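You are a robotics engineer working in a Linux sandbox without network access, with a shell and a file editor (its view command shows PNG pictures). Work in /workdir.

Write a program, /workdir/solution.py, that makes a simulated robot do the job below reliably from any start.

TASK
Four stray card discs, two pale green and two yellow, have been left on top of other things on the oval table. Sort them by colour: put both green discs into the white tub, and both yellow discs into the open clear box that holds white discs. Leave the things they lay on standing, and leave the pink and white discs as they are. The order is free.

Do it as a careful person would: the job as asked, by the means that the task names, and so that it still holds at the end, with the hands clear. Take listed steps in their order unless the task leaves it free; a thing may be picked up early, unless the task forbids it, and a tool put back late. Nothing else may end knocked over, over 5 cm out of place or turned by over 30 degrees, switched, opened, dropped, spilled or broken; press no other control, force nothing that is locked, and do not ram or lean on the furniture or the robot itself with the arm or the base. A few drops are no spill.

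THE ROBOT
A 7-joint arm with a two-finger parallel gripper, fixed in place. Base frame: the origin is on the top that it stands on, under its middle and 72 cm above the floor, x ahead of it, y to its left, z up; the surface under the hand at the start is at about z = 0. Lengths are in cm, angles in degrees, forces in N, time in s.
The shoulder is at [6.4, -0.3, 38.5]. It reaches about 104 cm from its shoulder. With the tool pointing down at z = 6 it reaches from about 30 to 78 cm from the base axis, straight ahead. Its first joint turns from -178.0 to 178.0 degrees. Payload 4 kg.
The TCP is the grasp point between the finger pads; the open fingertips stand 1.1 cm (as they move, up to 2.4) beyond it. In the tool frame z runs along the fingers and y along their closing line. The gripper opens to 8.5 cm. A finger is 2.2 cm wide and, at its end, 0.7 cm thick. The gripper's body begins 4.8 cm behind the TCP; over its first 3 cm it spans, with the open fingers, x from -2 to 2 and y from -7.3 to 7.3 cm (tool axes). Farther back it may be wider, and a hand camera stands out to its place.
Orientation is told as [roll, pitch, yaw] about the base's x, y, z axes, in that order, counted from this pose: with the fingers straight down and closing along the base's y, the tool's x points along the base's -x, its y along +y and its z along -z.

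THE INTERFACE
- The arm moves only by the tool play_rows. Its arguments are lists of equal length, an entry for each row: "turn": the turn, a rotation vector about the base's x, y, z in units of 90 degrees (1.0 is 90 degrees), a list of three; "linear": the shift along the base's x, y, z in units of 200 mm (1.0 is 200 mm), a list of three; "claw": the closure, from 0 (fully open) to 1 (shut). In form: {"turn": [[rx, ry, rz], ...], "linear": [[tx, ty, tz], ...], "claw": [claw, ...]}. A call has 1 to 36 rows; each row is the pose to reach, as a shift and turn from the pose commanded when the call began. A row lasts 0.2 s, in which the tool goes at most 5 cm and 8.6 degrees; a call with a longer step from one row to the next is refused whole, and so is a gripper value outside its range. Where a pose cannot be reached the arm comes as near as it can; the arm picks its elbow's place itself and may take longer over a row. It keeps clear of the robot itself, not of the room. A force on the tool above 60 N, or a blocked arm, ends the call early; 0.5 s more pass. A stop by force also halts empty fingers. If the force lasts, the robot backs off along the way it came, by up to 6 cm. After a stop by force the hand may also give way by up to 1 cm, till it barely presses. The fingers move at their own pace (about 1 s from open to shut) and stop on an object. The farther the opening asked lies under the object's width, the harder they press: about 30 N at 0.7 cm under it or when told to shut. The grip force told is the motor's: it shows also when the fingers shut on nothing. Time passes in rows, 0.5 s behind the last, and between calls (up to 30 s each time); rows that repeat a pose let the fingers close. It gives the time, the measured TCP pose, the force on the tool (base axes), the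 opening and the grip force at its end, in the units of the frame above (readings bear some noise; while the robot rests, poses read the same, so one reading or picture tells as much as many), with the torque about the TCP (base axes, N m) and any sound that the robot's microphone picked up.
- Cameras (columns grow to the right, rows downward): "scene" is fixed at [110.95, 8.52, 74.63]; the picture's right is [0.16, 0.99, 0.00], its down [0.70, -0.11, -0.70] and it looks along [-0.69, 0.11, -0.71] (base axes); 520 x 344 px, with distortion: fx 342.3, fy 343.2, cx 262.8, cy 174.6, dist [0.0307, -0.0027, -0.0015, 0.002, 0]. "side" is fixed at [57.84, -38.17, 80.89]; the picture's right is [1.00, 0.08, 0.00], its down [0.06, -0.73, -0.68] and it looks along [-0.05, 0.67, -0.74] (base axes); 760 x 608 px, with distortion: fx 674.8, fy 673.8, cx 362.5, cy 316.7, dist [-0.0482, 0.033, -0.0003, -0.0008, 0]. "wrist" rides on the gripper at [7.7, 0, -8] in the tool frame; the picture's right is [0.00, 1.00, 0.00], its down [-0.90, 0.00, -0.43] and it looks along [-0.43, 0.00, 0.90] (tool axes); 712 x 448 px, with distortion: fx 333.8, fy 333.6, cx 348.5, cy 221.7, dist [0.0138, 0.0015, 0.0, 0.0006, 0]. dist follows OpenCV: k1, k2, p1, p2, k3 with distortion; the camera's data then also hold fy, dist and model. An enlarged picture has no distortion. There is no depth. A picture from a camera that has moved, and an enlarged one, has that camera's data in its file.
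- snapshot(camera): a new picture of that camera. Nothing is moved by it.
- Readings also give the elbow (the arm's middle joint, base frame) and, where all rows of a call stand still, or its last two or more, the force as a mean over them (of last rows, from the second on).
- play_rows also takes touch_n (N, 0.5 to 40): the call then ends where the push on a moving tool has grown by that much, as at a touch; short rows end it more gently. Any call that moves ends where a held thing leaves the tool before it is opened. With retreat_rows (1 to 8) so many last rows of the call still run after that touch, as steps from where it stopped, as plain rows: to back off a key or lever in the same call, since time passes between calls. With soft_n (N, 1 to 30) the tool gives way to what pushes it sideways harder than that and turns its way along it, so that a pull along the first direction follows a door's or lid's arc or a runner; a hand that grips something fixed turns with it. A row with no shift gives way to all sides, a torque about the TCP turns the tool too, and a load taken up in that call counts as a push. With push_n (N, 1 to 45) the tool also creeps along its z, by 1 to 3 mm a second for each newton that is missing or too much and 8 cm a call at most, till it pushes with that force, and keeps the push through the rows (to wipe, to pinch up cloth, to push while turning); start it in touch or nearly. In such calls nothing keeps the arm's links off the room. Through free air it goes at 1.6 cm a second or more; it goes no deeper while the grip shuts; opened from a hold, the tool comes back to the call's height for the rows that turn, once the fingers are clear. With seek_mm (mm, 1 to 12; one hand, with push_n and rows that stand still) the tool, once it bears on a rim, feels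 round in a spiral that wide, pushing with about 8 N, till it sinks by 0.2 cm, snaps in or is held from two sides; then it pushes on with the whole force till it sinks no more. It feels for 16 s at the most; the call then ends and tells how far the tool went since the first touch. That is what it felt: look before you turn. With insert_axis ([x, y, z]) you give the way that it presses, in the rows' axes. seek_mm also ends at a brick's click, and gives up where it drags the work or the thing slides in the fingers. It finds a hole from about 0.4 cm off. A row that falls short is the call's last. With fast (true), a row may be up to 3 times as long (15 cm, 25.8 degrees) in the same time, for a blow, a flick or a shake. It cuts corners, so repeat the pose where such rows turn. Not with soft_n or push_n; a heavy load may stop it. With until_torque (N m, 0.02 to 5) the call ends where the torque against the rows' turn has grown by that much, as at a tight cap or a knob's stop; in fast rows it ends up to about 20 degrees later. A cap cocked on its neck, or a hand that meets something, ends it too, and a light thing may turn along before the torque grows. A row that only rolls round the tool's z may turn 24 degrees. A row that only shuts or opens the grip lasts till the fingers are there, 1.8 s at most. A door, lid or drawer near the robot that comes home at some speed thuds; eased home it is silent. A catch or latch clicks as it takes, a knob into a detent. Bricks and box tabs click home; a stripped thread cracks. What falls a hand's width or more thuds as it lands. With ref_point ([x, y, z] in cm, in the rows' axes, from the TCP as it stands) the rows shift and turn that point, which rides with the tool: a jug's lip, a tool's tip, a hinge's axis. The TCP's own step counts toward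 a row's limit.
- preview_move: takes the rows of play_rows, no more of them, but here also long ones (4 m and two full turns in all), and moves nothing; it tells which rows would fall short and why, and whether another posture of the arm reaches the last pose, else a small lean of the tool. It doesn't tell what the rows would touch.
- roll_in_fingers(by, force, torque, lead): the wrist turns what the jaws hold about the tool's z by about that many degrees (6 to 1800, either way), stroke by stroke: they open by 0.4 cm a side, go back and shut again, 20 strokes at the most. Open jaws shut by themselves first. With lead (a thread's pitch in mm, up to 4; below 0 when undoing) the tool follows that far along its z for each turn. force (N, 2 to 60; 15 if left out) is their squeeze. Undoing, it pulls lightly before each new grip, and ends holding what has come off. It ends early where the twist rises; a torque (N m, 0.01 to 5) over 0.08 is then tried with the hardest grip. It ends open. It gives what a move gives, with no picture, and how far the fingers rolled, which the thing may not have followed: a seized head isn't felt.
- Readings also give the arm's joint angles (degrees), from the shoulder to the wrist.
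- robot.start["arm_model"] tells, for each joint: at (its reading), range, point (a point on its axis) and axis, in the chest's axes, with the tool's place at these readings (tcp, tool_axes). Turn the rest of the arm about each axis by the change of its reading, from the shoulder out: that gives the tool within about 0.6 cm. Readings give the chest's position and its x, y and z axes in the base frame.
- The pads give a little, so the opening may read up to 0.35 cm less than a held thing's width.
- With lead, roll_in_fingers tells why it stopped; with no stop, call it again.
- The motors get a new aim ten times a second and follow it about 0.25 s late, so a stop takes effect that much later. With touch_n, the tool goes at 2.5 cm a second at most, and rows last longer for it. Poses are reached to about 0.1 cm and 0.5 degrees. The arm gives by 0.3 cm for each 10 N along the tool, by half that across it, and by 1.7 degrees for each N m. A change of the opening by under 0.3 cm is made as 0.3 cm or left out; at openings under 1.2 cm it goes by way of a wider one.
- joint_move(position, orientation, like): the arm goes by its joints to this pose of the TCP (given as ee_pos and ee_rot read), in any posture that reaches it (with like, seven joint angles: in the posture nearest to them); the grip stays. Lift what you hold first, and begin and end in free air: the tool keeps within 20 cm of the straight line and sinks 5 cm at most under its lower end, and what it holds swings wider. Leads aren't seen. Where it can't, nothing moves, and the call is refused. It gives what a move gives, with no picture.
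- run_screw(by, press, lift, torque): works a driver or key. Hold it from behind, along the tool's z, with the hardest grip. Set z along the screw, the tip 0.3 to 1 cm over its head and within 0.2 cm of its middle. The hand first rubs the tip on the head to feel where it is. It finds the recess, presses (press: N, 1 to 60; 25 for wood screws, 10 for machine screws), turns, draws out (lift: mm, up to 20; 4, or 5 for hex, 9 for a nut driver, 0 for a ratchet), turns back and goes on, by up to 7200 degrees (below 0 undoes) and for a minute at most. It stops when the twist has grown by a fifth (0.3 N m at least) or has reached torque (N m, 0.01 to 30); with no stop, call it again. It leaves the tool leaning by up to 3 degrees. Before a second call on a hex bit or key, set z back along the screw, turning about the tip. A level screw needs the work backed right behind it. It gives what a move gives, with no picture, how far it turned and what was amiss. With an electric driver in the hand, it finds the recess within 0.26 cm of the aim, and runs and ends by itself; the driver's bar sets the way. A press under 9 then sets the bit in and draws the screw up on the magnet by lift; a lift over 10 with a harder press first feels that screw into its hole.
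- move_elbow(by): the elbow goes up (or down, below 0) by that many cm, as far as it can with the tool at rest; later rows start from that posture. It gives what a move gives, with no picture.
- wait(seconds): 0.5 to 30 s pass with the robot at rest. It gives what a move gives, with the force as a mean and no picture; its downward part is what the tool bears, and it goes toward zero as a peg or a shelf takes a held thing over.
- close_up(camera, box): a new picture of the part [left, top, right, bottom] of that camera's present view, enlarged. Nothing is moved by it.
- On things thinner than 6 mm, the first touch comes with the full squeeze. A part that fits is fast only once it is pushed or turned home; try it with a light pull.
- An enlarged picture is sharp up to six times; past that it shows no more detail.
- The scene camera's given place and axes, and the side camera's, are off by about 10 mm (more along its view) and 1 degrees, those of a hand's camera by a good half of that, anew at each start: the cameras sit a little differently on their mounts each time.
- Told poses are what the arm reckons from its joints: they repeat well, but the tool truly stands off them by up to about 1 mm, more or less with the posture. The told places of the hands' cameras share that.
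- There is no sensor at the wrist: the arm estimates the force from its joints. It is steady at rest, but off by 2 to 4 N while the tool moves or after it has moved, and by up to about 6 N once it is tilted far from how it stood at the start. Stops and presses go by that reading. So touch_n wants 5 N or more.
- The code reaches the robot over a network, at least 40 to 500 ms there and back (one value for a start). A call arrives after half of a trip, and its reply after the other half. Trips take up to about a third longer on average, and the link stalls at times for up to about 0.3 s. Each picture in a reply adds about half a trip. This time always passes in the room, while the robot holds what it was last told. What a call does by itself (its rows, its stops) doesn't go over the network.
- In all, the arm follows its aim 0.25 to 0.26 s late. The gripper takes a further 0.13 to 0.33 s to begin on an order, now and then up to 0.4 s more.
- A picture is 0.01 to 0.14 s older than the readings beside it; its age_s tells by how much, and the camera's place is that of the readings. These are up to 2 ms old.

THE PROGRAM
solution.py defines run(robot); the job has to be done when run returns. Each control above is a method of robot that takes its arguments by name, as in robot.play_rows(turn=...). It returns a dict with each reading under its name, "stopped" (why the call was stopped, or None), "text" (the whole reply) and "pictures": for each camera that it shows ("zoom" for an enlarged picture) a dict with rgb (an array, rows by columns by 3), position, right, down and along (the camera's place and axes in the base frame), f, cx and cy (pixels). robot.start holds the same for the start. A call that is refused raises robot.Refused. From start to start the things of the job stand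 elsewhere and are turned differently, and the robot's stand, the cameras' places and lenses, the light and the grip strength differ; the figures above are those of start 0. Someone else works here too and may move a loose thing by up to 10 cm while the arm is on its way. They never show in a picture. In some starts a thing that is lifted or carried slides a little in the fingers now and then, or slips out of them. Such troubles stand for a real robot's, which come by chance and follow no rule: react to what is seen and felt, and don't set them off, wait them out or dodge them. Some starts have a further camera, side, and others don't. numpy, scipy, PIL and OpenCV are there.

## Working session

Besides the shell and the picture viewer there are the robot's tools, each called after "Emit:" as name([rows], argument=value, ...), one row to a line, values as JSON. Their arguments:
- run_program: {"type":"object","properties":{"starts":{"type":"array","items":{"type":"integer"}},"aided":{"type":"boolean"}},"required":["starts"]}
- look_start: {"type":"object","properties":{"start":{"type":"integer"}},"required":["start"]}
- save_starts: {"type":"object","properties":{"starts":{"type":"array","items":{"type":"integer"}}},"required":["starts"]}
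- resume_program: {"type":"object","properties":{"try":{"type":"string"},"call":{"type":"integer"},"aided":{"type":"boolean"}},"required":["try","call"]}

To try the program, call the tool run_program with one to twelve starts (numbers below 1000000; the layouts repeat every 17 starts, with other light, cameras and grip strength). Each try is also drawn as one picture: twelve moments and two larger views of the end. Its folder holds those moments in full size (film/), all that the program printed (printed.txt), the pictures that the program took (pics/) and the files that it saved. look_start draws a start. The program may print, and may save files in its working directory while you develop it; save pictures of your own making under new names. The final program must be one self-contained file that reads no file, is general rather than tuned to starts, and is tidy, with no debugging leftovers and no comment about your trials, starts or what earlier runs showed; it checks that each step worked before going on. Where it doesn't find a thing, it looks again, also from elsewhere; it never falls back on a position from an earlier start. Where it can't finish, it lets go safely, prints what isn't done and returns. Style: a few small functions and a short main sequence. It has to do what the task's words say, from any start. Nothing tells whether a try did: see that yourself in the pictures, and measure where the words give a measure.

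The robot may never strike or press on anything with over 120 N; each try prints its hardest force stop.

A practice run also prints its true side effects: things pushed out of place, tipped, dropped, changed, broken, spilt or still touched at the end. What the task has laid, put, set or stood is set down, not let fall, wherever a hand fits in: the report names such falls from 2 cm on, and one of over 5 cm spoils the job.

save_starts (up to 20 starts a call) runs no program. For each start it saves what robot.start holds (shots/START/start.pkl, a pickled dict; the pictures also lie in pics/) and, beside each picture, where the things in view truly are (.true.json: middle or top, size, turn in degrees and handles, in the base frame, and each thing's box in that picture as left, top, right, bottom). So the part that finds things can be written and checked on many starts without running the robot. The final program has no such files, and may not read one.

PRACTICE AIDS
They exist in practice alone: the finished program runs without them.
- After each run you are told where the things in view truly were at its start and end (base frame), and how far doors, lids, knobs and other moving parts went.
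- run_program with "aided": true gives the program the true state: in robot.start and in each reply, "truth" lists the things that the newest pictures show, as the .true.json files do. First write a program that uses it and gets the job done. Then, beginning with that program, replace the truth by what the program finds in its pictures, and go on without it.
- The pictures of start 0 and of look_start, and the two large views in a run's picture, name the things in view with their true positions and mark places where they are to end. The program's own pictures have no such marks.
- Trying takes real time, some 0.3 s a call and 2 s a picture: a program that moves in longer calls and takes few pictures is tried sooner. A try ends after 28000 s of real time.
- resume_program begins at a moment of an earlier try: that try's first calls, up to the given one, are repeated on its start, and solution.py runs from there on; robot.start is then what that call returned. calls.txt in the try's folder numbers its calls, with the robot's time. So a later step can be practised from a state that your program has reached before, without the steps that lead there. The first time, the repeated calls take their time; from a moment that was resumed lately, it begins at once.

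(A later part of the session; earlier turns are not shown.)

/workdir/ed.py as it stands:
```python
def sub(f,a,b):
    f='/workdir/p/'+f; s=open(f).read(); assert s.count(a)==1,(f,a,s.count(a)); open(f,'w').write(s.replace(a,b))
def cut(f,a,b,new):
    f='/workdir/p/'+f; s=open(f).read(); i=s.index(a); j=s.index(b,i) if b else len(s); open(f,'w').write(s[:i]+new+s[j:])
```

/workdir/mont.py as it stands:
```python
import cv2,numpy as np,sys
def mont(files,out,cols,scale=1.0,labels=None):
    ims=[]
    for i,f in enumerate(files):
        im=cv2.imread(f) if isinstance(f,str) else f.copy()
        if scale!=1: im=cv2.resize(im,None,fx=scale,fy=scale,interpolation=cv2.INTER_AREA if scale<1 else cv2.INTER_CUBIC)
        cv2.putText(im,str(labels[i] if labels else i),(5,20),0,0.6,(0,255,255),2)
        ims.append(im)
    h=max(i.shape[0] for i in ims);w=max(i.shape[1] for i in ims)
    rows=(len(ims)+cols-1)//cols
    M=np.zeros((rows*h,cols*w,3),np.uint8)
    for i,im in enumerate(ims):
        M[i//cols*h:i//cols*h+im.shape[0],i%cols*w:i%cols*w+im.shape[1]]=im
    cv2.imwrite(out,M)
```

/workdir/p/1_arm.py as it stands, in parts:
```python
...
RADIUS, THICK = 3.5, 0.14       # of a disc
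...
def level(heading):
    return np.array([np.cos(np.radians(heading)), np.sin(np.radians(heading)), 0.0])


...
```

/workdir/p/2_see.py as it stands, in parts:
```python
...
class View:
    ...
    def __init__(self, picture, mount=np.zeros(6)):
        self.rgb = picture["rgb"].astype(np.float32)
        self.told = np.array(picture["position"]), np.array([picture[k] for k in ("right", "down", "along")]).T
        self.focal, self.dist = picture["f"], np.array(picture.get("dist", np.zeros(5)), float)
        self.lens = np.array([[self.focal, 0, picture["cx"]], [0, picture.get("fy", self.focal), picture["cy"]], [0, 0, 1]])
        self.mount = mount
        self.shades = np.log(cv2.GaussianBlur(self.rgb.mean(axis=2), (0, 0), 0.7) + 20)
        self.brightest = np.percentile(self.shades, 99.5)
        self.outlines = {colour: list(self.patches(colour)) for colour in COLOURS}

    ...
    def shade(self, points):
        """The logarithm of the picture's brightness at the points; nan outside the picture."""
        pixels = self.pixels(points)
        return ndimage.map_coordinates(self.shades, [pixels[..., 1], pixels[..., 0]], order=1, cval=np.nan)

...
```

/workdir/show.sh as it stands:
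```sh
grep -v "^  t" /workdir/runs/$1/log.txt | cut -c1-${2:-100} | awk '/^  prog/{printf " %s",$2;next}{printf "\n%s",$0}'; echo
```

```bash
cd /workdir && cat p/3_scene.py p/4_clear.py
```

```text
# ---------------------------------------------------------------- the bins

class Bin:
    """An open container with a rounded oblong rim; its x axis runs along its length."""

    def __init__(self, name, length, width, height, corner, taper, filled):
        self.name, self.half = name, np.array([length, width]) / 2
        self.height, self.corner, self.taper, self.filled = height, corner, taper, filled
        self.rim, self.axes = None, None
        angles = np.linspace(0, 2 * np.pi, 120, endpoint=False)
        points = np.c_[np.cos(angles), np.sin(angles)]
        points = points / np.abs(points).max(axis=1)[:, None] * self.half
        core = np.clip(points, corner - self.half, self.half - corner)
        outward = (points - core) / np.linalg.norm(points - core, axis=1)[:, None]
        self.outline, self.outward = np.c_[core + outward * corner, 0 * angles], np.c_[outward, 0 * angles]

    def outside(self, points):
        """How far outside the wall (below 0: inside) the points lie, and how high over the rim."""
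        local = (points - self.rim) @ self.axes
        over = np.abs(local[:, :2]) - self.half + self.corner
        beyond = np.linalg.norm(np.maximum(over, 0), axis=1) + np.minimum(over.max(axis=1), 0) - self.corner
        return beyond + 0.2 - self.taper * np.minimum(local[:, 2], 0), local[:, 2]

    def wall_distance(self, points):
        beyond, height = self.outside(points)
        return np.hypot(beyond, np.maximum(height, 0)) - 0.2

    def contains(self, point):
        return self.rim is not None and max(np.ravel(self.outside(point[None]))) < 0

    def on_floor(self, x, y):
        """A point on top of what lies in the bin."""
        return self.rim + self.axes @ [x, y, self.filled - self.height]

    def contrast(self, views, rim, axes, width=0.2):
        """From -1 to 1: how much of the rim, placed so, shows as an edge that is brighter on its inside."""
        inner, outer = (rim + (self.outline + side * width * self.outward) @ axes.T for side in (-1, 1))
        return np.mean([np.nan_to_num(np.tanh((v.shade(inner) - v.shade(outer)) / 0.15)) for v in views])

    def guesses(self, views, around, spread, cell=0.4):
        """The places and turns at which the outline best matches the edges in the plane of the rim."""
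        span = np.arange(-spread, spread, cell)
        grid = np.stack(np.meshgrid(around[0] + span, around[1] + span, self.height, indexing="ij"), axis=-1)[:, :, 0]
        slopes = [np.nan_to_num(np.gradient(view.shade(grid))) for view in views]
        edges = sum(s / (np.linalg.norm(s, axis=0) + 0.05) for s in slopes).astype(np.float32)
        matches = []
        for yaw in range(0, 180, 3):
            axes, kernel = turn(UP, yaw), np.zeros((2, 71, 71), np.float32)
            cells = np.round(self.outline @ axes.T / cell).astype(int) + 35
            kernel[:, cells[:, 0], cells[:, 1]] = -(self.outward @ axes.T)[:, :2].T
            scores = sum(cv2.filter2D(e, -1, k, borderType=cv2.BORDER_CONSTANT) for e, k in zip(edges, kernel))
            matches.append((scores.max(), grid[np.unravel_index(scores.argmax(), scores.shape)], yaw))
        return [match[1:] for match in sorted(matches, key=lambda m: -m[0])[:3]]

    def fit(self, views, around, spread):
        """The contrast, middle and axes of the rim that fits the views best."""
        def placed(x):
            return x[:3], turn(UP, 6 * x[3]) @ turn([x[4], x[5], 0], 7)

        fits = []
        for rim, yaw in self.guesses(views, around, spread):
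            x = np.r_[rim, yaw / 6, 0, 0]
            for width in (0.5, 0.2):
                x = minimize(lambda x: -self.contrast(views, *placed(x), width), x,
                             options={"eps": 0.02, "maxiter": 25}).x
            fits.append((self.contrast(views, *placed(x)), *placed(x)))
        return max(fits, key=lambda f: f[0])


# ---------------------------------------------------------------- what stands where

Disc = namedtuple("Disc", "colour shape")


class Scene:
    def __init__(self, arm):
        self.arm, self.mount, self.middle = arm, None, None
        self.bins = {"green": Bin("white tub", 18.7, 15.6, 11.6, 2.0, 0.11, 0.55),
                     "yellow": Bin("clear box", 15.9, 10.4, 6.0, 1.5, 0.12, 0.7)}
        self.strays, self.supports, self.laid = [], [], dict.fromkeys(COLOURS, 0)

    def look(self):
        picture = self.arm.robot.snapshot(camera="wrist")["pictures"]["wrist"]
        return View(picture) if self.mount is None else View(picture, self.mount)

    def look_at(self, target, dip=65, roll=180, distance=55):
        """A list with the view of the target from that stance; it is empty if the arm can't get there."""
        axes = tool_axes(self.arm.bearing(target), dip, roll)
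        pose = target - axes @ ([7.7, 0, -8] + distance * np.array([-0.3, 0, 0.954])), axes
        joints = self.arm.posture(pose)
        if joints is None:
            return []
        travel(self.arm, self, pose, joints)
        return [self.look()]

    def find_table(self):
        """Aim the surveys just short of the stray discs; sweep round the robot if the first pictures show none."""
        views = (View(picture) for picture in self.arm.robot.start["pictures"].values())
        sweep = (view for bearing in (0, 45, -45, 90, -90, 135, -135)
                 for view in self.look_at(50 * level(bearing)))
        places = []
        for view in itertools.chain(views, sweep):
            places += [shape[:3] for colour in COLOURS for shape, _ in lone_discs(view, colour)]
            if len(places) >= 6:
                break
        if not places:
            raise Trouble("no green or yellow disc is in sight")
        middle = np.median(places, axis=0)
        self.middle = np.r_[(middle - 11 * level(self.arm.bearing(middle)))[:2], 3]

    def survey(self, offset=np.zeros(3)):
        """Find the bins and the discs that are not in their bins."""
        if not self.arm.holds():
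            self.arm.grip(8.5)
        aside = level(self.arm.bearing(self.middle) + 90)
        views = [view for shift, dip in ((-13, 65), (0, 52), (13, 65))
                 for view in self.look_at(self.middle + offset + shift * aside, dip)]
        found = gather(views)
        if self.mount is None and len(found) > 1:
            aim = np.mean([shape[:3] for _, shape, _ in found], axis=0)
            stances = (85, 270, 42), (45, 270, 34), (45, 90, 34), (85, 90, 42)
            found = gather(views + [view for stance in stances for view in self.look_at(aim, *stance)])
            self.mount = calibrate(found)
            for view in views + [view for f in found for view, _ in f[2]]:
                view.mount = self.mount
        for bin_ in self.bins.values():
            contrast, rim, axes = bin_.fit(views, self.middle + offset, 50)
            if contrast > 0.6:
                bin_.rim, bin_.axes = rim, axes
        discs = [Disc(colour, fit_disc(sights, shape)[0]) for colour, shape, sights in found]
        self.strays = [d for d in discs if not self.bins[d.colour].contains(d.shape[:3])]
        self.supports += [d.shape[:3] for d in self.strays
                          if d.shape[2] > 4.5 and self.support_of(d.shape[:3]) is None]

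    def support_of(self, point):
        """The top of the thing that a disc at this point lies on, or None."""
        return next((top for top in self.supports if np.linalg.norm(top - point) < 3.5), None)

    def sight(self, disc):
        """A new view, and the outline of the disc in it."""
        view = self.look()
        scale = view.focal / np.linalg.norm(disc.shape[:3] - view.pose()[0])
        outlines = [rays for rays in view.outlines[disc.colour] if view.focal * np.ptp(rays, axis=0).max() > 4 * scale]
        gaps = [np.median(np.abs(misses(view, rays, disc.shape))) / scale for rays in outlines]
        if min(gaps, default=np.inf) > 1:
            raise Trouble(f"a {disc.colour} disc is no longer where it was")
        return view, outlines[np.argmin(gaps)]

    def shows_in_bin(self, colour):
        """Whether a new view shows a disc's worth of the colour on the floor of its bin."""
        view, bin_ = self.look(), self.bins[colour]
        place, axes = view.pose()
        for rays in view.outlines[colour]:
            rays = rays @ axes.T
            points = place + rays * ((bin_.on_floor(0, 0)[2] - place[2]) / rays[:, 2:])
            if bin_.contains(points.mean(axis=0)) and cv2.contourArea(points[:, :2].astype(np.float32)) > 12:
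                return True
        return False


# ---------------------------------------------------------------- keeping clear

def hand_balls(gap):
    """Spheres (x, y, z, radius) in the tool frame that enclose the hand and wrist."""
    half = gap / 2
    finger = [(0.7, half + 0.2, 2.0, 0.5), (0.5, half + 0.7, 1.0, 0.8), (0.5, half + 0.8, -0.2, 0.9),
              (0.8, half + 1.0, -1.6, 1.2), (1.0, half + 0.8, -4.0, 1.3)]
    knuckle = (5.8 + 0.25 * half, -6.7 - 0.6 * half)
    finger += [(0.7, y, z, 0.85) for y, z in np.linspace((half + 2.3, -2.6), knuckle, 5)]
    balls = [(sx * x, sy * y, z, r) for x, y, z, r in finger for sx in (-1, 1) for sy in (-1, 1)]
    balls += [(0, 0, z, 4.4) for z in (-9.5, -12, -15, -18, -21, -24, -27)] + [(0, 0, -31, 5.5)]
    balls += [(8.3, 0, -9.7, 2.0), (5.5, 0, -10.8, 1.3), (-5.5, 0, -9.8, 2.1)]
    balls += [(5.8, y, -15.5, 2.4) for y in (-3, 0, 3)]
    return np.array(balls)


HAND = hand_balls(OPEN)


def balls_at(pose, balls=HAND):
    return np.c_[balls[:, :3] @ pose[1].T + pose[0], balls[:, 3]]


def arm_balls(arm, joints):
    pose, pivots, _ = arm.forward(joints)
    forearm = np.c_[np.linspace(pivots[3], pivots[5], 7), np.full(7, 5.5)]
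    return np.vstack([balls_at(pose), forearm])


def clearance(scene, balls, spared=None):
    """The least distance of the spheres from the robot's stand, the bins and the supports but the spared one."""
    points, radii = balls[:, :3], balls[:, 3]
    gaps = [np.linalg.norm(np.maximum(np.abs(points) - [17, 30, 12], 0), axis=1)]
    gaps += [b.wall_distance(points) for b in scene.bins.values() if b.rim is not None]
    for top in scene.supports:
        if top is not spared:
            beside = np.linalg.norm(points[:, :2] - top[:2], axis=1) - 4.0
            gaps.append(np.hypot(np.maximum(beside, 0), np.maximum(points[:, 2] - top[2], 0)))
    return float(np.min(np.array(gaps) - radii))


def room_along(scene, poses, spared=None):
    """The least clearance of the hand on straight moves through the poses."""
    steps = [p for a, b in zip(poses, poses[1:]) for p in between(a, b, 2)]
    return clearance(scene, np.vstack([balls_at(p) for p in steps]), spared)


def follow(arm, poses):
    """Joint angles for the first and the last of the poses if straight moves through them are in reach, or None."""
    first = joints = arm.posture(poses[0])
    for pose in (p for a, b in zip(poses, poses[1:]) for p in between(a, b, 5, 10)):
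        before, joints = joints, None if joints is None else arm.inverse(pose, joints)
        if joints is None or np.abs(joints - before).max() > 30 or joints[3] > arm.limits[1, 3] - 5:
            return None
    return first, joints


def travel(arm, scene, pose, joints):
    """Swing through free air to a pose, by way of a high one if the direct way is tight."""
    steps = np.vstack([arm_balls(arm, q) for q in np.linspace(arm.joints, joints, 16)[1:-1]])
    if min(clearance(scene, steps), np.min(steps[:, 2] - steps[:, 3]) - 3) < 3:
        middle = (arm.joints + joints) / 2
        middle[1] -= 25
        arm.swing(arm.forward(middle)[0], middle)
    arm.swing(pose, joints)


def back_off(arm):
    """Draw the fingers back out of where they are and raise the hand into free air."""
    if arm.pose[0][2] < 20:
        back = -4 * arm.pose[1][:, 2]
        arm.shift(back, back + UP * (20 - arm.pose[0][2]), step=1.5)
```

```bash
cd /workdir && cat p/5_take.py p/6_lay.py p/9_run.py; cat p/dev.py 2>/dev/null || cat dev.py; cat tl.py
```

```text
# ---------------------------------------------------------------- taking a disc

def pinch_pose(shape, heading, roll, bite, under=0.3):
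    """The lower fingertip lies bite beyond the disc's near edge, which it passes under with that much room."""
    axes = tool_axes(heading, DIP, roll)
    ahead = level(heading) - UP * (level(heading)[:2] @ shape[3:])
    edge = shape[:3] - RADIUS * ahead / np.linalg.norm(ahead) - UP * (THICK + under)
    return edge + axes[:, 2] * (bite - TIP) + axes[:, 1] * np.sign(axes[2, 1]) * OPEN / 2, axes


def way_in(shape, heading, roll):
    """Poses from free air to just in front of a disc."""
    return [(shape[:3] + UP * 17, tool_axes(heading, 40, roll)),
            pinch_pose(shape, heading, roll, -2.5, -4.5), pinch_pose(shape, heading, roll, -1.2)]


def plan_pinch(arm, scene, shape):
    """The heading and roll with much room for the hand and much overhang, and the joint angles to begin with."""
    support = scene.support_of(shape[:3])
    options = []
    for swerve, roll in itertools.product(range(-60, 61, 10), (90, 270)):
        heading = arm.bearing(shape[:3]) + swerve
        poses = way_in(shape, heading, roll) + [pinch_pose(shape, heading, roll, DEEP)]
        room = room_along(scene, poses, support)
        overhang = (support - shape[:3]) @ level(heading)
        if room > 0.3:
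            options.append((min(room, 1.5) + 2 * overhang - abs(swerve - 5) / 30, heading, roll, poses))
    for _, heading, roll, poses in sorted(options, key=lambda o: -o[0]):
        joints = follow(arm, poses)
        if joints and clearance(scene, arm_balls(arm, joints[1]), support) > 0.3:
            return heading, roll, joints[0]
    raise Trouble("there is no room to reach a disc")


def slide_under(arm, scene, disc, heading, roll):
    """Slide the lower finger under the disc till its support is seen to yield. Gives the depth reached."""
    def progress():
        return fit_disc([scene.sight(disc)], disc.shape)[0][:3] @ level(heading)

    arm.glide(pinch_pose(disc.shape, heading, roll, -0.2), step=0.5)
    before = progress()
    for bite in np.arange(0.55, DEEP + 0.01, 0.25):
        arm.glide(pinch_pose(disc.shape, heading, roll, bite), step=0.25)
        pushed = progress() - before
        if pushed > 0.14:
            break
    return bite - max(pushed, 0)


def take(arm, scene, disc):
    """Pinch the disc's overhang, if need be draw it out and grip it deeper, and lift it. Gives the grip's depth."""
    heading, roll, joints = plan_pinch(arm, scene, disc.shape)
    support, ahead = scene.support_of(disc.shape[:3]), level(heading)
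    arm.grip(OPEN)
    travel(arm, scene, way_in(disc.shape, heading, roll)[0], joints)
    scene.sight(disc)
    for tries_left in (2, 1, 0):
        sights = []
        for stage in (1, 2):
            arm.glide(way_in(disc.shape, heading, roll)[stage], step=1.5)
            sights.append(scene.sight(disc))
            disc = disc._replace(shape=fit_disc(sights, disc.shape)[0])
        depth = slide_under(arm, scene, disc, heading, roll)
        arm.grip(0)
        draw = min(DEEP + 0.1 - depth, DRAW - (support - disc.shape[:3]) @ ahead)
        if not arm.holds() or draw < 0.45 or not tries_left:
            break
        arm.shift(UP * 0.7, UP * 0.7 - ahead * draw, UP * 0.35 - ahead * draw, step=0.3)
        arm.grip(OPEN)
        arm.shift(-UP * 0.4, -UP * 0.4 - 2 * arm.pose[1][:, 2], step=0.5)
        disc = disc._replace(shape=disc.shape - np.r_[ahead * draw, 0, 0])
    if not arm.holds():
        arm.grip(OPEN)
        raise Trouble(f"the fingers missed a {disc.colour} disc")
    arm.shift(UP * 0.7, UP * 1.4, UP * (18 - arm.pose[0][2]), step=1.5)
    return depth


# ---------------------------------------------------------------- laying it down

def lay_poses(foot, reach, heading, roll, dip, last_dip, height):
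    """Over the bin; the disc standing on foot; the lower fingertip at height, behind the leaning disc; out again."""
    axes, last_axes = tool_axes(heading, dip, roll), tool_axes(heading, last_dip, roll)
    stand = foot + UP * 0.3 - axes[:, 2] * reach
    tip = foot - level(heading) * (np.sqrt(4 * RADIUS ** 2 - height ** 2) + 0.6) + UP * height
    low = tip - last_axes[:, 2] * TIP + np.cross(last_axes[:, 2], level(heading + 90)) * OPEN / 2
    return [(np.r_[stand[:2], 25], axes), (stand, axes), (low, last_axes), (np.r_[low[:2], 24], last_axes)]


def plan_laying(arm, scene, bin_, depth):
    """Poses that let the disc down as low as the bin's walls allow, and the joint angles to begin with."""
    reach = TIP + 2 * RADIUS - depth
    ring = np.linspace(0, 2 * np.pi, 12, endpoint=False)
    card = np.c_[RADIUS * np.sin(ring), 0 * ring, reach - RADIUS + RADIUS * np.cos(ring), 0 * ring]
    yaw = np.degrees(np.arctan2(bin_.axes[1, 0], bin_.axes[0, 0]))
    options = []
    for skew, roll, dips, ahead, aside, height in itertools.product(
            (-30, -15, 0, 15, 30, 150, 165, 180, 195, 210), (90, 270), ((50, 55), (62, 70), (74, 80), (76, 90)),
            (3.5, 4.5, 5.5, 6.5), (-1.5, 0, 1.5), (2, 3, 4)):
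        foot = bin_.on_floor(*(level(skew) * ahead + level(skew + 90) * aside)[:2])
        poses = lay_poses(foot, reach, yaw + skew, roll, *dips, height)
        balls = np.vstack([balls_at(poses[1], card), balls_at(poses[1]), balls_at(poses[2])])
        room = np.min(bin_.wall_distance(balls[:, :3]) - balls[:, 3])
        if room > 0.5:
            options.append((min(room, 1.1) - 0.15 * height - dips[0] / 400, poses))
    for _, poses in sorted(options, key=lambda o: -o[0]):
        joints = room_along(scene, poses) > 0.5 and follow(arm, poses)
        if joints:
            return poses, joints[0]
    raise Trouble(f"there is no room to reach into the {bin_.name}")


def lay(arm, scene, colour, depth):
    """Stand the held disc on its edge in its bin, then let it down along the lower finger."""
    bin_ = scene.bins[colour]
    for _ in range(3):
        (over, stand, low, out), joints = plan_laying(arm, scene, bin_, depth)
        travel(arm, scene, over, joints)
        if np.linalg.norm((bin_.fit([scene.look()], bin_.rim, 25)[1] - bin_.rim)[:2]) < 0.8:
            break
        scene.survey()
    else:
        raise Trouble(f"the {bin_.name} is not where it was")
    arm.glide((stand[0] + UP * 2, stand[1]), step=1.5, rest=0)
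    arm.feel(stand)
    if not arm.holds():
        raise Trouble(f"a {colour} disc slipped out of the fingers")
    arm.grip(OPEN)
    arm.glide(low, step=0.6)
    arm.glide(out, step=2)
    if not scene.shows_in_bin(colour):
        raise Trouble(f"no {colour} disc shows in the {bin_.name}")
    scene.laid[colour] += 1


# ---------------------------------------------------------------- the job

def run(robot):
    arm = Arm(robot)
    scene = Scene(arm)
    scene.find_table()
    for _ in range(8):
        try:
            scene.survey()
            discs = [d for d in scene.strays if scene.support_of(d.shape[:3]) is not None]
            if not discs:
                break
            disc = min(discs, key=lambda d: arm.bearing(d.shape[:3]))
            lay(arm, scene, disc.colour, take(arm, scene, disc))
        except Trouble as trouble:
            print("Trouble:", trouble)
            back_off(arm)
    print(scene.laid, scene.strays)


# ---- development only
np.set_printoptions(precision=2, suppress=True, linewidth=170)
LOG = []; LAST = [0]
def debug(*a): LOG.append(" ".join(str(x) for x in a))
def _short(x):
    if isinstance(x, (float, np.floating)): return "%.2f" % x
    if isinstance(x, np.ndarray): return str(x) if x.size < 8 else ""
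    if isinstance(x, (tuple, list)): return "(" + " ".join(_short(y) for y in x[:4]) + ")"
    return str(x) if isinstance(x, (int, str, bool, type(None))) else ""
def _wrap(owner, name, after=None):
    f = getattr(owner, name) if owner else globals()[name]
    def g(*a, **k):
        try: r = f(*a, **k)
        except Trouble as e:
            debug(name, "TROUBLE", e); raise
        debug(*(after(a, r) if after else (name, _short(r)))); return r
    setattr(owner, name, g) if owner else globals().__setitem__(name, g)
_wrap(Arm, "arrive", lambda a, r: ("  t%.1f" % a[0].reading["time"], a[0].pose[0], a[0].reading["contact_force"], a[0].reading["finger_gap"], a[0].joints.round()))
for _n in ("calibrate", "plan_pinch", "slide_under", "take", "plan_laying"): _wrap(None, _n)
_wrap(Bin, "fit", lambda a, r: ("fit", a[0].name, "%.2f" % r[0], r[1], r[2][:, 0], r[2][:, 2]))
_wrap(Scene, "survey", lambda a, r: ("survey", *[d.shape[:3] for d in a[0].strays]))
_wrap(Scene, "shows_in_bin"); _wrap(Arm, "feel")
_look = Scene.look
def _look2(self):
    r = self.arm.robot.snapshot(camera="wrist"); pic = r["pictures"]["wrist"]
    if "truth" in r:
        L = ([(t["centre"], t.get("tilt")) for t in r["truth"] if t["name"] == "card disc" and np.linalg.norm(np.array(t["centre"]) - self.arm.pose[0]) < 9 and t["centre"][2] > 0.45])
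        if L and L != LAST[0]: debug("TRUTH", L); LAST[0] = L
    return View(pic) if self.mount is None else View(pic, self.mount)
Scene.look = _look2
_fit = fit_disc
def fit_disc(sights, shape):
    r = _fit(sights, shape)
    who = __import__("sys")._getframe(1).f_code.co_name
    if who == "take" and len(sights) > 1: debug("fit_disc", r[0], "%.2f" % r[1])
    if who == "progress": debug("  prog %.2f" % ((r[0] - shape)[:2] @ level(__import__("sys")._getframe(2).f_locals["heading"])[:2]))
    return r
_ls = least_squares
def least_squares(f, x, **k):
    r = _ls(f, x, **k)
    return r
_run = run
def run(robot):
    try: _run(robot)
    finally: open("log.txt", "w").write("\n".join(LOG))
import glob, json, cv2, time, sys, pickle
for _f in sorted(glob.glob('/workdir/p/[1-8]*.py')): exec(open(_f).read())
from mont import mont
np.set_printoptions(precision=2, suppress=True, linewidth=170)
def load(f):
    d=json.load(open(f[:-4]+'.json')); d['rgb']=cv2.imread(f)[...,::-1]; return d
def drawn(f,box=None,z=2,mount=np.zeros(6)):
    v=View(load(f),mount); im=cv2.imread(f); x0,y0,x1,y1=box or (0,0,im.shape[1],im.shape[0])
    im=cv2.resize(im[y0:y1,x0:x1],None,fx=z,fy=z,interpolation=cv2.INTER_CUBIC)
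    for c,o in v.outlines.items():
        for r in o:
            for p in v.pixels(v.pose()[0]+r@v.pose()[1].T): cv2.circle(im,(int((p[0]-x0+.5)*z),int((p[1]-y0+.5)*z)),1,(0,0,255) if c=='green' else (255,0,0),-1)
    return im
def wrist(run): return sorted(glob.glob(f'/workdir/runs/{run}/pics/*wrist.png'))
SH={0:(0,0),1:(-7.05,0),2:(-3.5,-3.55)}
LAY={s:0 for s in (0,3,6,9)}|{s:1 for s in (1,4,7,10,12,14)}|{s:2 for s in (2,5,8,11,13,15,16)}
def true_discs(s): return np.array([[56.9,47.8,9.86],[59.7,35.7,6.76],[68.2,28,7.16],[79.2,22.7,6.36]])+[*SH[LAY[s]],0]
class FakeRobot:
    def __init__(s,n): s.start=pickle.load(open(f'/workdir/shots/{n}/start.pkl','rb'))
def true_scene(n):
    arm=Arm(FakeRobot(n)); sc=Scene(arm); sh=np.array([*SH[LAY[n]],0])
    sc.supports=list(true_discs(n))
    b=sc.bins['green']; b.rim,b.axes=np.array([33.3,44.6,11.6])+sh,turn(UP,57)
    b=sc.bins['yellow']; b.rim,b.axes=np.array([60.45,-1.1,6.4])+sh,turn([-.84,.54,0],5.5)@turn(UP,-39)
    return arm,sc
```

```bash
cd /workdir && diff /tmp/2_see_old.py p/2_see.py; cat tv7.py tv9.py; ls runs
```

```text
12a13
>         self.brightest = np.percentile(self.shades, 99.5)
44,63c45,67
<             box = tuple(slice(max(s.start - 5, 0), s.stop + 5) for s in box)
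<             patch = (labels[box] == index) & fits[box]
<             if patch.sum() < 40:
<                 continue
<             light = cv2.dilate(green[box] * patch, np.ones((9, 9))) + 1
<             cover = np.minimum(1.4 * tint[box] / np.median(tint[box][patch]), green[box] / light) * (light > 1)
<             points = convex_edge(cover) + [box[1].start, box[0].start]
<             points = points[np.all((points > 2) & (points < np.array(red.shape[::-1]) - 3), axis=1)]
<             if len(points) > 20:
<                 rays = cv2.undistortPoints(points[:, None], self.lens, self.dist)[:, 0]
<                 yield np.c_[rays, np.ones(len(rays))]
< 
< 
< def convex_edge(cover):
<     """Points, to a fraction of a pixel, where the edge of the covered area runs along its convex hull."""
<     fine = (cv2.resize(cover, None, fx=4, fy=4, interpolation=cv2.INTER_LINEAR) > 0.68).astype(np.uint8)
<     edge = np.vstack(cv2.findContours(fine, cv2.RETR_EXTERNAL, cv2.CHAIN_APPROX_NONE)[0] or [np.zeros((1, 1, 2), int)])
<     band = cv2.polylines(np.zeros_like(fine), [cv2.convexHull(edge)], True, 1, 5)
<     edge = edge[band[edge[:, 0, 1], edge[:, 0, 0]] > 0, 0]
<     return (edge[::len(edge) // 80 + 1] - 1.5) / 4
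---
>             patch = labels[box] == index
>             if patch.sum() >= 40:
>                 points = edge_points(self.rgb, patch, [box[1].start, box[0].start])
>                 points = points[np.all((points > 3) & (points < np.array(red.shape[::-1]) - 4), axis=1)]
>                 if len(points) > 20:
>                     rays = cv2.undistortPoints(points[:, None], self.lens, self.dist)[:, 0]
>                     yield np.c_[rays, np.ones(len(rays))]
> 
> 
> def edge_points(rgb, patch, corner):
>     """Where the colour changes fastest across the convex stretches of a patch's border, to a fraction of a pixel."""
>     patch = patch.astype(np.uint8)
>     border = max(cv2.findContours(patch, cv2.RETR_EXTERNAL, cv2.CHAIN_APPROX_NONE)[0], key=len)
>     band = cv2.polylines(np.zeros_like(patch), [cv2.convexHull(border)], True, 1, 3)
>     border = border[:, 0]
>     along = ndimage.gaussian_filter1d(border.astype(float), 3, axis=0, order=1, mode="wrap")
>     outward = along[:, ::-1] * [-1, 1] / (np.linalg.norm(along, axis=1)[:, None] + 1e-9)
>     keep = np.flatnonzero(band[border[:, 1], border[:, 0]])
>     keep = keep[::len(keep) // 80 + 1]
>     lines = (border[keep, None] + corner + outward[keep, None] * np.arange(-5, 3, 0.125)[:, None]).astype(np.float32)
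>     colours = cv2.remap(rgb, lines[..., 0], lines[..., 1], cv2.INTER_LINEAR)
>     change = ndimage.gaussian_filter1d(colours, 5, axis=1, order=1, mode="nearest")
>     return lines[np.arange(len(keep)), np.linalg.norm(change, axis=2).argmax(axis=1)].astype(float)
100c104,107
<             if share > 0.8 and -5 < shape[2] < 20:
---
>             ring = 0.85 * RADIUS * np.array([level(angle)[:2] for angle in range(0, 360, 8)])
>             shades = np.nan_to_num(view.shade(shape[:3] + np.c_[ring, -ring @ shape[3:]]))
>             plain = np.median(np.abs(np.diff(shades))) < 0.025 and np.median(shades) > view.brightest - 0.7
>             if plain and share > 0.7 and -5 < shape[2] < 20:
import tl
from tl import *
from multiprocessing import Pool
def one(a):
    s,tl.TW,tl.TH,tl.FACE=a
    T=true_discs(s); fs=wrist(f'008_start{s}')
    V=[View(load(f)) for f in fs[1:7]]; m=calibrate(gather(V)); out=[]
    for d in range(4 if s not in (8,12) else 1):
        p=T[3-d]; c='yellow' if d<2 else 'green'; sh=np.r_[p,0,0]; sights=[]; e=[]
        for k in (0,1,2):
            v=View(load(fs[7+11*d+k]),m); r=min(v.outlines[c],key=lambda r:np.median(np.abs(misses(v,r,sh)))); sights.append((v,r))
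        h=v.told[1]@[0,.43,.9]; h[2]=0; h/=np.linalg.norm(h)
        f=[fit_disc(x,sh)[0] for x in (sights[:2],sights[1:2],sights[2:])]
        out.append([(f[0][:3]-p)@h,f[0][2]-p[2],np.degrees(f[0][3:]@h[:2]),(f[1][:3]-p)@h,(f[2]-f[1])[:3]@h,d])
    return out
with Pool(2) as P:
  for a in ((1.4,.7,3.45),(1.4,.7,3.48)):
    n=np.vstack(P.map(one,[(s,*a) for s in (0,2,3,4,5,6,7,9,10,11)]))
    print(a,'mean',n.mean(0)[:5],'sd',n.std(0)[:5],'step by disc',[n[n[:,5]==d,4].mean().round(2).item() for d in range(4)],'glue max',np.abs(n[n[:,5]==3,4]).max().round(2))
from tl import *
for run in ('012_start4','012_start8','013_start7','012_start12'):
    s=int(run.split('start')[1]); T=true_discs(s); V=[View(load(f)) for f in wrist(run)[1:8]]; F=gather(V); m=calibrate(F); E=[]
    for v in V:
        v.mount=m
        for c in COLOURS:
            for sh,r in lone_discs(v,c): E.append((sh[:3]-T[np.argmin(np.linalg.norm(T[:,:2]-sh[:2],axis=1))])@v.pose()[1][:,2])
    print(run,[len(f[2]) for f in F],len(E),np.percentile(E,[0,10,50,90,100]),'multi',np.array([np.linalg.norm(T-fit_disc(f[2],f[1])[0][:3],axis=1).min() for f in F]))
002_start2
003_start1
004_start1
005_start1
006_start1
007_start1
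008_start0
008_start10
008_start11
008_start12
008_start2
008_start3
008_start4
008_start5
008_start6
008_start7
008_start8
008_start9
009_start12
010_start4
011_start4
012_start12
012_start4
012_start8
013_start7
013_start8
```

View /workdir/start0/pics/000_scene.png

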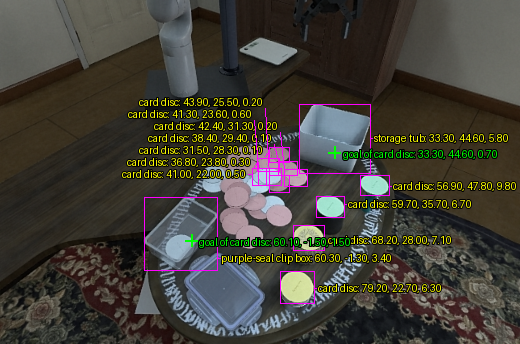

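View /workdir/start0/pics/000_side.png

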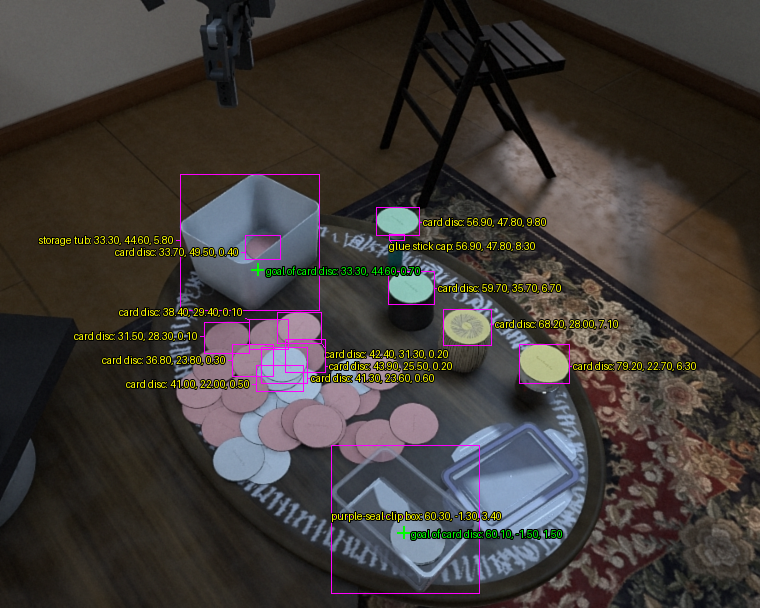

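```bash
cd /workdir && cp p/2_see.py /tmp/2_see_grad.py && cp /tmp/2_see_old.py p/2_see.py && python3 - <<'E'
from ed import *
sub('2_see.py','''        self.outlines = {colour''','''        self.brightest = np.percentile(self.shades, 99.5)
        self.outlines = {colour''')
sub('2_see.py','''            if share > 0.8 and -5 < shape[2] < 20:
''','''            ring = 0.85 * RADIUS * np.array([level(angle)[:2] for angle in range(0, 360, 8)])
            shades = np.nan_to_num(view.shade(shape[:3] + np.c_[ring, -ring @ shape[3:]]))
            plain = np.median(np.abs(np.diff(shades))) < 0.025 and np.median(shades) > view.brightest - 0.7
            if plain and share > 0.75 and -5 < shape[2] < 20:
''')
E
python3 tv9.py; sh show.sh 013_start8 130 | head -60; sh show.sh 012_start8 130 | head -60
```

```text
012_start4 [4, 5, 7, 5] 21 [-0.4  -0.16  0.13  0.39  0.43] multi [0.13 0.13 0.11 0.13]
012_start8 [6, 7, 6, 7] 26 [-0.17 -0.01  0.14  0.4   0.71] multi [0.07 0.11 0.1  0.04]
013_start7 [5, 5, 7, 5] 22 [-0.39 -0.22 -0.04  0.41  1.09] multi [0.14 0.19 0.08 0.06]
012_start12 [6, 7, 6, 7] 26 [0.14 0.18 0.37 0.73 0.86] multi [0.08 0.02 0.15 0.1 ]

calibrate [-0.14 -0.2   0.32 -0.    0.   -0.  ]
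fit white tub 0.87 [29.85 41.01 11.79] [ 0.54  0.84 -0.01] [0.   0.01 1.  ]
fit clear box 0.97 [56.81 -4.5   6.5 ] [-0.77  0.63 -0.  ] [0.08 0.09 0.99]
survey [53.36 44.26  9.95] [56.2  32.23  6.84] [75.62 19.16  6.41] [64.68 24.46  7.21]
plan_pinch (25.38 90 [ -0.08  46.76 -16.72  96.69  13.89 -10.64  94.48])
TRUTH [([75.7, 19.1, 6.3], 0)]
fit_disc [75.77 19.11  6.36 -0.    0.  ] 1.00 0.02 0.02
TRUTH [([75.9, 19.2, 6.3], 0)] 0.26
slide_under 0.57
TRUTH [([75.1, 18.8, 6.3], 0)]
fit_disc [75.05 18.83  6.42  0.    0.  ] 1.00 0.13 0.11 0.11 0.13 0.13 0.13
TRUTH [([75.3, 18.9, 6.3], 0)] 0.32
slide_under 1.61
take 1.61
plan_laying ((([54.64 -2.55 25.  ] ) ([54.64 -2.55  9.06] ) ([58.4  -4.26  5.6 ] ) ([58.4  -4.26 24.  ] )) [  -7.45   41.91   -2.7
TRUTH [([48.1, 9.6, 43.1], 90)]
TRUTH [([35.1, 15.1, 40.0], 90)]
TRUTH [([38.1, 28.7, 43.0], 90)]
fit white tub 0.93 [29.81 40.98 11.72] [ 0.54  0.84 -0.  ] [-0.    0.01  1.  ]
fit clear box 0.97 [56.87 -4.6   6.27] [-0.78  0.63 -0.01] [0.07 0.11 0.99]
survey [53.35 44.27  9.9 ] [56.19 32.25  6.82] [64.69 24.48  7.14]
plan_pinch (32.63 90 [  5.76  39.05 -15.44 113.95  13.88 -20.59  93.87])
TRUTH [([64.7, 24.4, 7.1], 0)]
fit_disc [64.81 24.41  7.18 -0.    0.  ] 1.00 0.01
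TRUTH [([64.9, 24.5, 7.1], 0)] 0.25
slide_under 0.31
TRUTH [([64.0, 23.9, 7.1], 6)]
fit_disc [64.21 23.95  7.14 -0.06 -0.05] 0.98
TRUTH [([64.0, 23.8, 7.1], 4)] -0.16
TRUTH [([64.0, 23.8, 7.1], 5)] -0.17
TRUTH [([64.0, 23.8, 7.1], 9)] -0.20
TRUTH [([63.9, 23.8, 7.1], 9)] -0.23
TRUTH [([64.1, 24.0, 7.1], 9)] 0.01
slide_under 1.13
take 1.13
plan_laying ((([58.65 -5.61 25.  ] ) ([58.65 -5.61  8.69] ) ([56.86 -3.16  5.79] ) ([56.86 -3.16 24.  ] )) [  31.13   34.62   34.8
TRUTH [([59.7, -7.4, 21.2], 118)]
fit clear box 0.70 [58.09 -5.42  5.83] [-0.77  0.64 -0.04] [0.03 0.1  0.99]
TRUTH [([48.2, 9.6, 43.1], 90)]
TRUTH [([35.1, 15.1, 40.1], 90)]
TRUTH [([38.2, 28.8, 43.1], 90)]
fit white tub 0.93 [29.84 40.96 11.78] [ 0.54  0.84 -0.  ] [0. 0. 1.]
fit clear box 0.97 [56.86 -4.56  6.35] [-0.77  0.63 -0.01] [0.07 0.1  0.99]
survey [53.37 44.27  9.88] [56.2  32.25  6.83] [64.78 24.51  5.16] [42.25 27.3   0.26]
plan_laying ((([58.98 -6.02 25.  ] ) ([58.98 -6.02  9.34] ) ([56.55 -2.63  5.68] ) ([56.55 -2.63 24.  ] )) [ 9.12 33.25 12.56 94.3
TRUTH [([59.8, -6.9, 20.9], 74)]
fit clear box 0.94 [56.95 -4.55  6.09] [-0.76  0.65  0.02] [0.12 0.11 0.99]
feel False
shows_in_bin True
fit white tub 0.88 [29.86 41.03 11.72] [ 0.54  0.84 -0.  ] [0. 0. 1.]
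fit clear box 0.97 [56.85 -4.57  6.37] [-0.78  0.63 -0.01] [0.08 0.1  0.99]
survey [53.37 44.25  9.9 ] [56.2  32.24  6.85] [42.25 27.28  0.35] [64.48 24.6   5.4 ]
plan_pinch (22.81 90 [ 22.45  39.57  -0.23 116.11   0.11 -25.67  90.14])
take TROUBLE a yellow disc is no longer where it was
fit white tub 0.88 [29.83 40.98 11.77] [ 0.54  0.84 -0.01] [0.01 0.   1.  ]
fit clear box 0.97 [56.83 -4.56  6.42] [-0.77  0.63 -0.01] [0.08 0.11 0.99]
survey [53.37 44.27  9.88] [56.2  32.24  6.84] [64.62 24.49  5.22] [42.25 27.27  0.34]
plan_pinch (22.67 90 [ 22.31  39.87  -0.23 115.97   0.11 -25.85  90.14])
take TROUBLE a yellow disc is no longer where it was

calibrate [-0.13 -0.17  0.33  0.    0.   -0.  ]
fit white tub 0.87 [29.86 41.02 11.77] [ 0.53  0.85 -0.01] [0.   0.01 1.  ]
fit clear box 0.97 [56.8  -4.52  6.5 ] [-0.77  0.63 -0.01] [0.08 0.11 0.99]
survey [53.36 44.3   9.9 ] [56.22 32.25  6.8 ] [75.67 19.15  6.37] [64.68 24.47  7.2 ]
plan_pinch (25.37 90 [ -0.07  46.85 -16.71  96.6   13.88 -10.64  94.49])
fit_disc 1 [76.03 19.11  6.25 -0.    0.  ] 1.00
TRUTH [([75.7, 19.1, 6.3], 0)]
fit_disc 2 [75.79 19.1   6.38  0.    0.  ] 0.97 0.02 0.07
TRUTH [([75.9, 19.2, 6.3], 0)] 0.27
slide_under 0.55
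fit_disc 1 [75.43 18.75  6.24 -0.    0.  ] 1.00
TRUTH [([75.1, 18.7, 6.3], 0)]
fit_disc 2 [75.16 18.78  6.37  0.    0.  ] 0.94 0.10 0.15 0.21
slide_under 0.69
take 0.69
plan_laying ((([55.72 -3.12 25.  ] ) ([55.72 -3.12  9.49] ) ([58.29 -4.28  6.11] ) ([58.29 -4.28 24.  ] )) [  -9.13   54.24   -1.9
TRUTH [([53.5, -2.3, 20.6], 62)]
fit clear box 0.81 [56.8  -4.6   6.06] [-0.76  0.65 -0.02] [0.03 0.07 1.  ]
shows_in_bin True
fit white tub 0.86 [29.82 41.02 11.69] [0.54 0.84 0.01] [ 0.   -0.01  1.  ]
fit clear box 0.97 [56.84 -4.56  6.37] [-0.77  0.63 -0.  ] [0.07 0.09 0.99]
survey [53.38 44.33  9.78] [56.22 32.28  6.72] [64.7  24.47  7.07]
plan_pinch (32.62 90 [  5.78  39.14 -15.4  113.96  13.86 -20.68  93.9 ])
fit_disc 1 [64.98 24.43  7.07 -0.    0.  ] 1.00
TRUTH [([64.7, 24.4, 7.1], 0)]
fit_disc 2 [64.78 24.43  7.17  0.    0.  ] 1.00 0.06
TRUTH [([64.9, 24.5, 7.1], 0)] 0.30
slide_under 0.31
fit_disc 1 [64.27 23.92  7.08 -0.05 -0.04] 1.00
TRUTH [([63.9, 23.8, 7.1], 10)]
fit_disc 2 [64.46 23.92  7.1  -0.15 -0.1 ] 0.59 0.01 0.15
slide_under 0.41
take 0.41
plan_laying ((([55.23 -2.83 25.  ] ) ([55.23 -2.83 10.31] ) ([58.85 -4.46  5.86] ) ([58.85 -4.46 24.  ] )) [  -7.98   44.13   -2.9
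TRUTH [([53.9, -2.6, 20.5], 74)]
fit clear box 0.82 [56.8  -4.55  6.08] [-0.76  0.64 -0.02] [0.03 0.07 1.  ]
shows_in_bin True
fit white tub 0.86 [29.86 41.01 11.76] [0.54 0.84 0.01] [ 0.   -0.01  1.  ]
fit clear box 0.96 [56.88 -4.6   6.31] [-0.78  0.63 -0.01] [0.08 0.11 0.99]
survey [53.37 44.27  9.9 ] [56.22 32.26  6.8 ]
plan_pinch (52.71 90 [ -0.5   41.1  -29.66 117.78  27.73 -19.2   97.63])
fit_disc 1 [56.5  32.31  6.67 -0.   -0.  ] 1.00
TRUTH [([56.2, 32.2, 6.7], 0)]
fit_disc 2 [56.25 32.18  6.82  0.    0.  ] 0.97 -0.01
TRUTH [([56.3, 32.2, 6.7], 0)] 0.09
slide_under 0.45
fit_disc 1 [56.06 31.69  6.68 -0.   -0.  ] 1.00
TRUTH [([55.8, 31.5, 6.7], 0)]
fit_disc 2 [55.87 31.6   6.79  0.    0.  ] 1.00 0.10 0.11 0.22
slide_under 0.67
arrive TROUBLE the arm stopped short (stopped in row 9: the held thing left the tool; the commanded pose is now the measured one)
take TROUBLE the arm stopped short (stopped in row 9: the held thing left the tool; the commanded pose is now the measured one)
fit white tub 0.86 [29.86 40.99 11.76] [0.54 0.84 0.  ] [ 0. -0.  1.]
fit clear box 0.96 [56.86 -4.58  6.4 ] [-0.77  0.63 -0.01] [0.08 0.1  0.99]
survey [53.39 44.26  9.88] [50.98 25.63  0.44]
plan_pinch (53.03 270 [ 24.88  36.83 -17.69 110.57  14.36 -14.7  -86.97])
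fit_disc 1 [53.43 44.49  9.81  0.   -0.  ] 1.00
TRUTH [([53.4, 44.2, 9.8], 0)]
fit_disc 2 [53.41 44.32  9.9   0.    0.  ] 0.99 0.05 0.11 0.15
```

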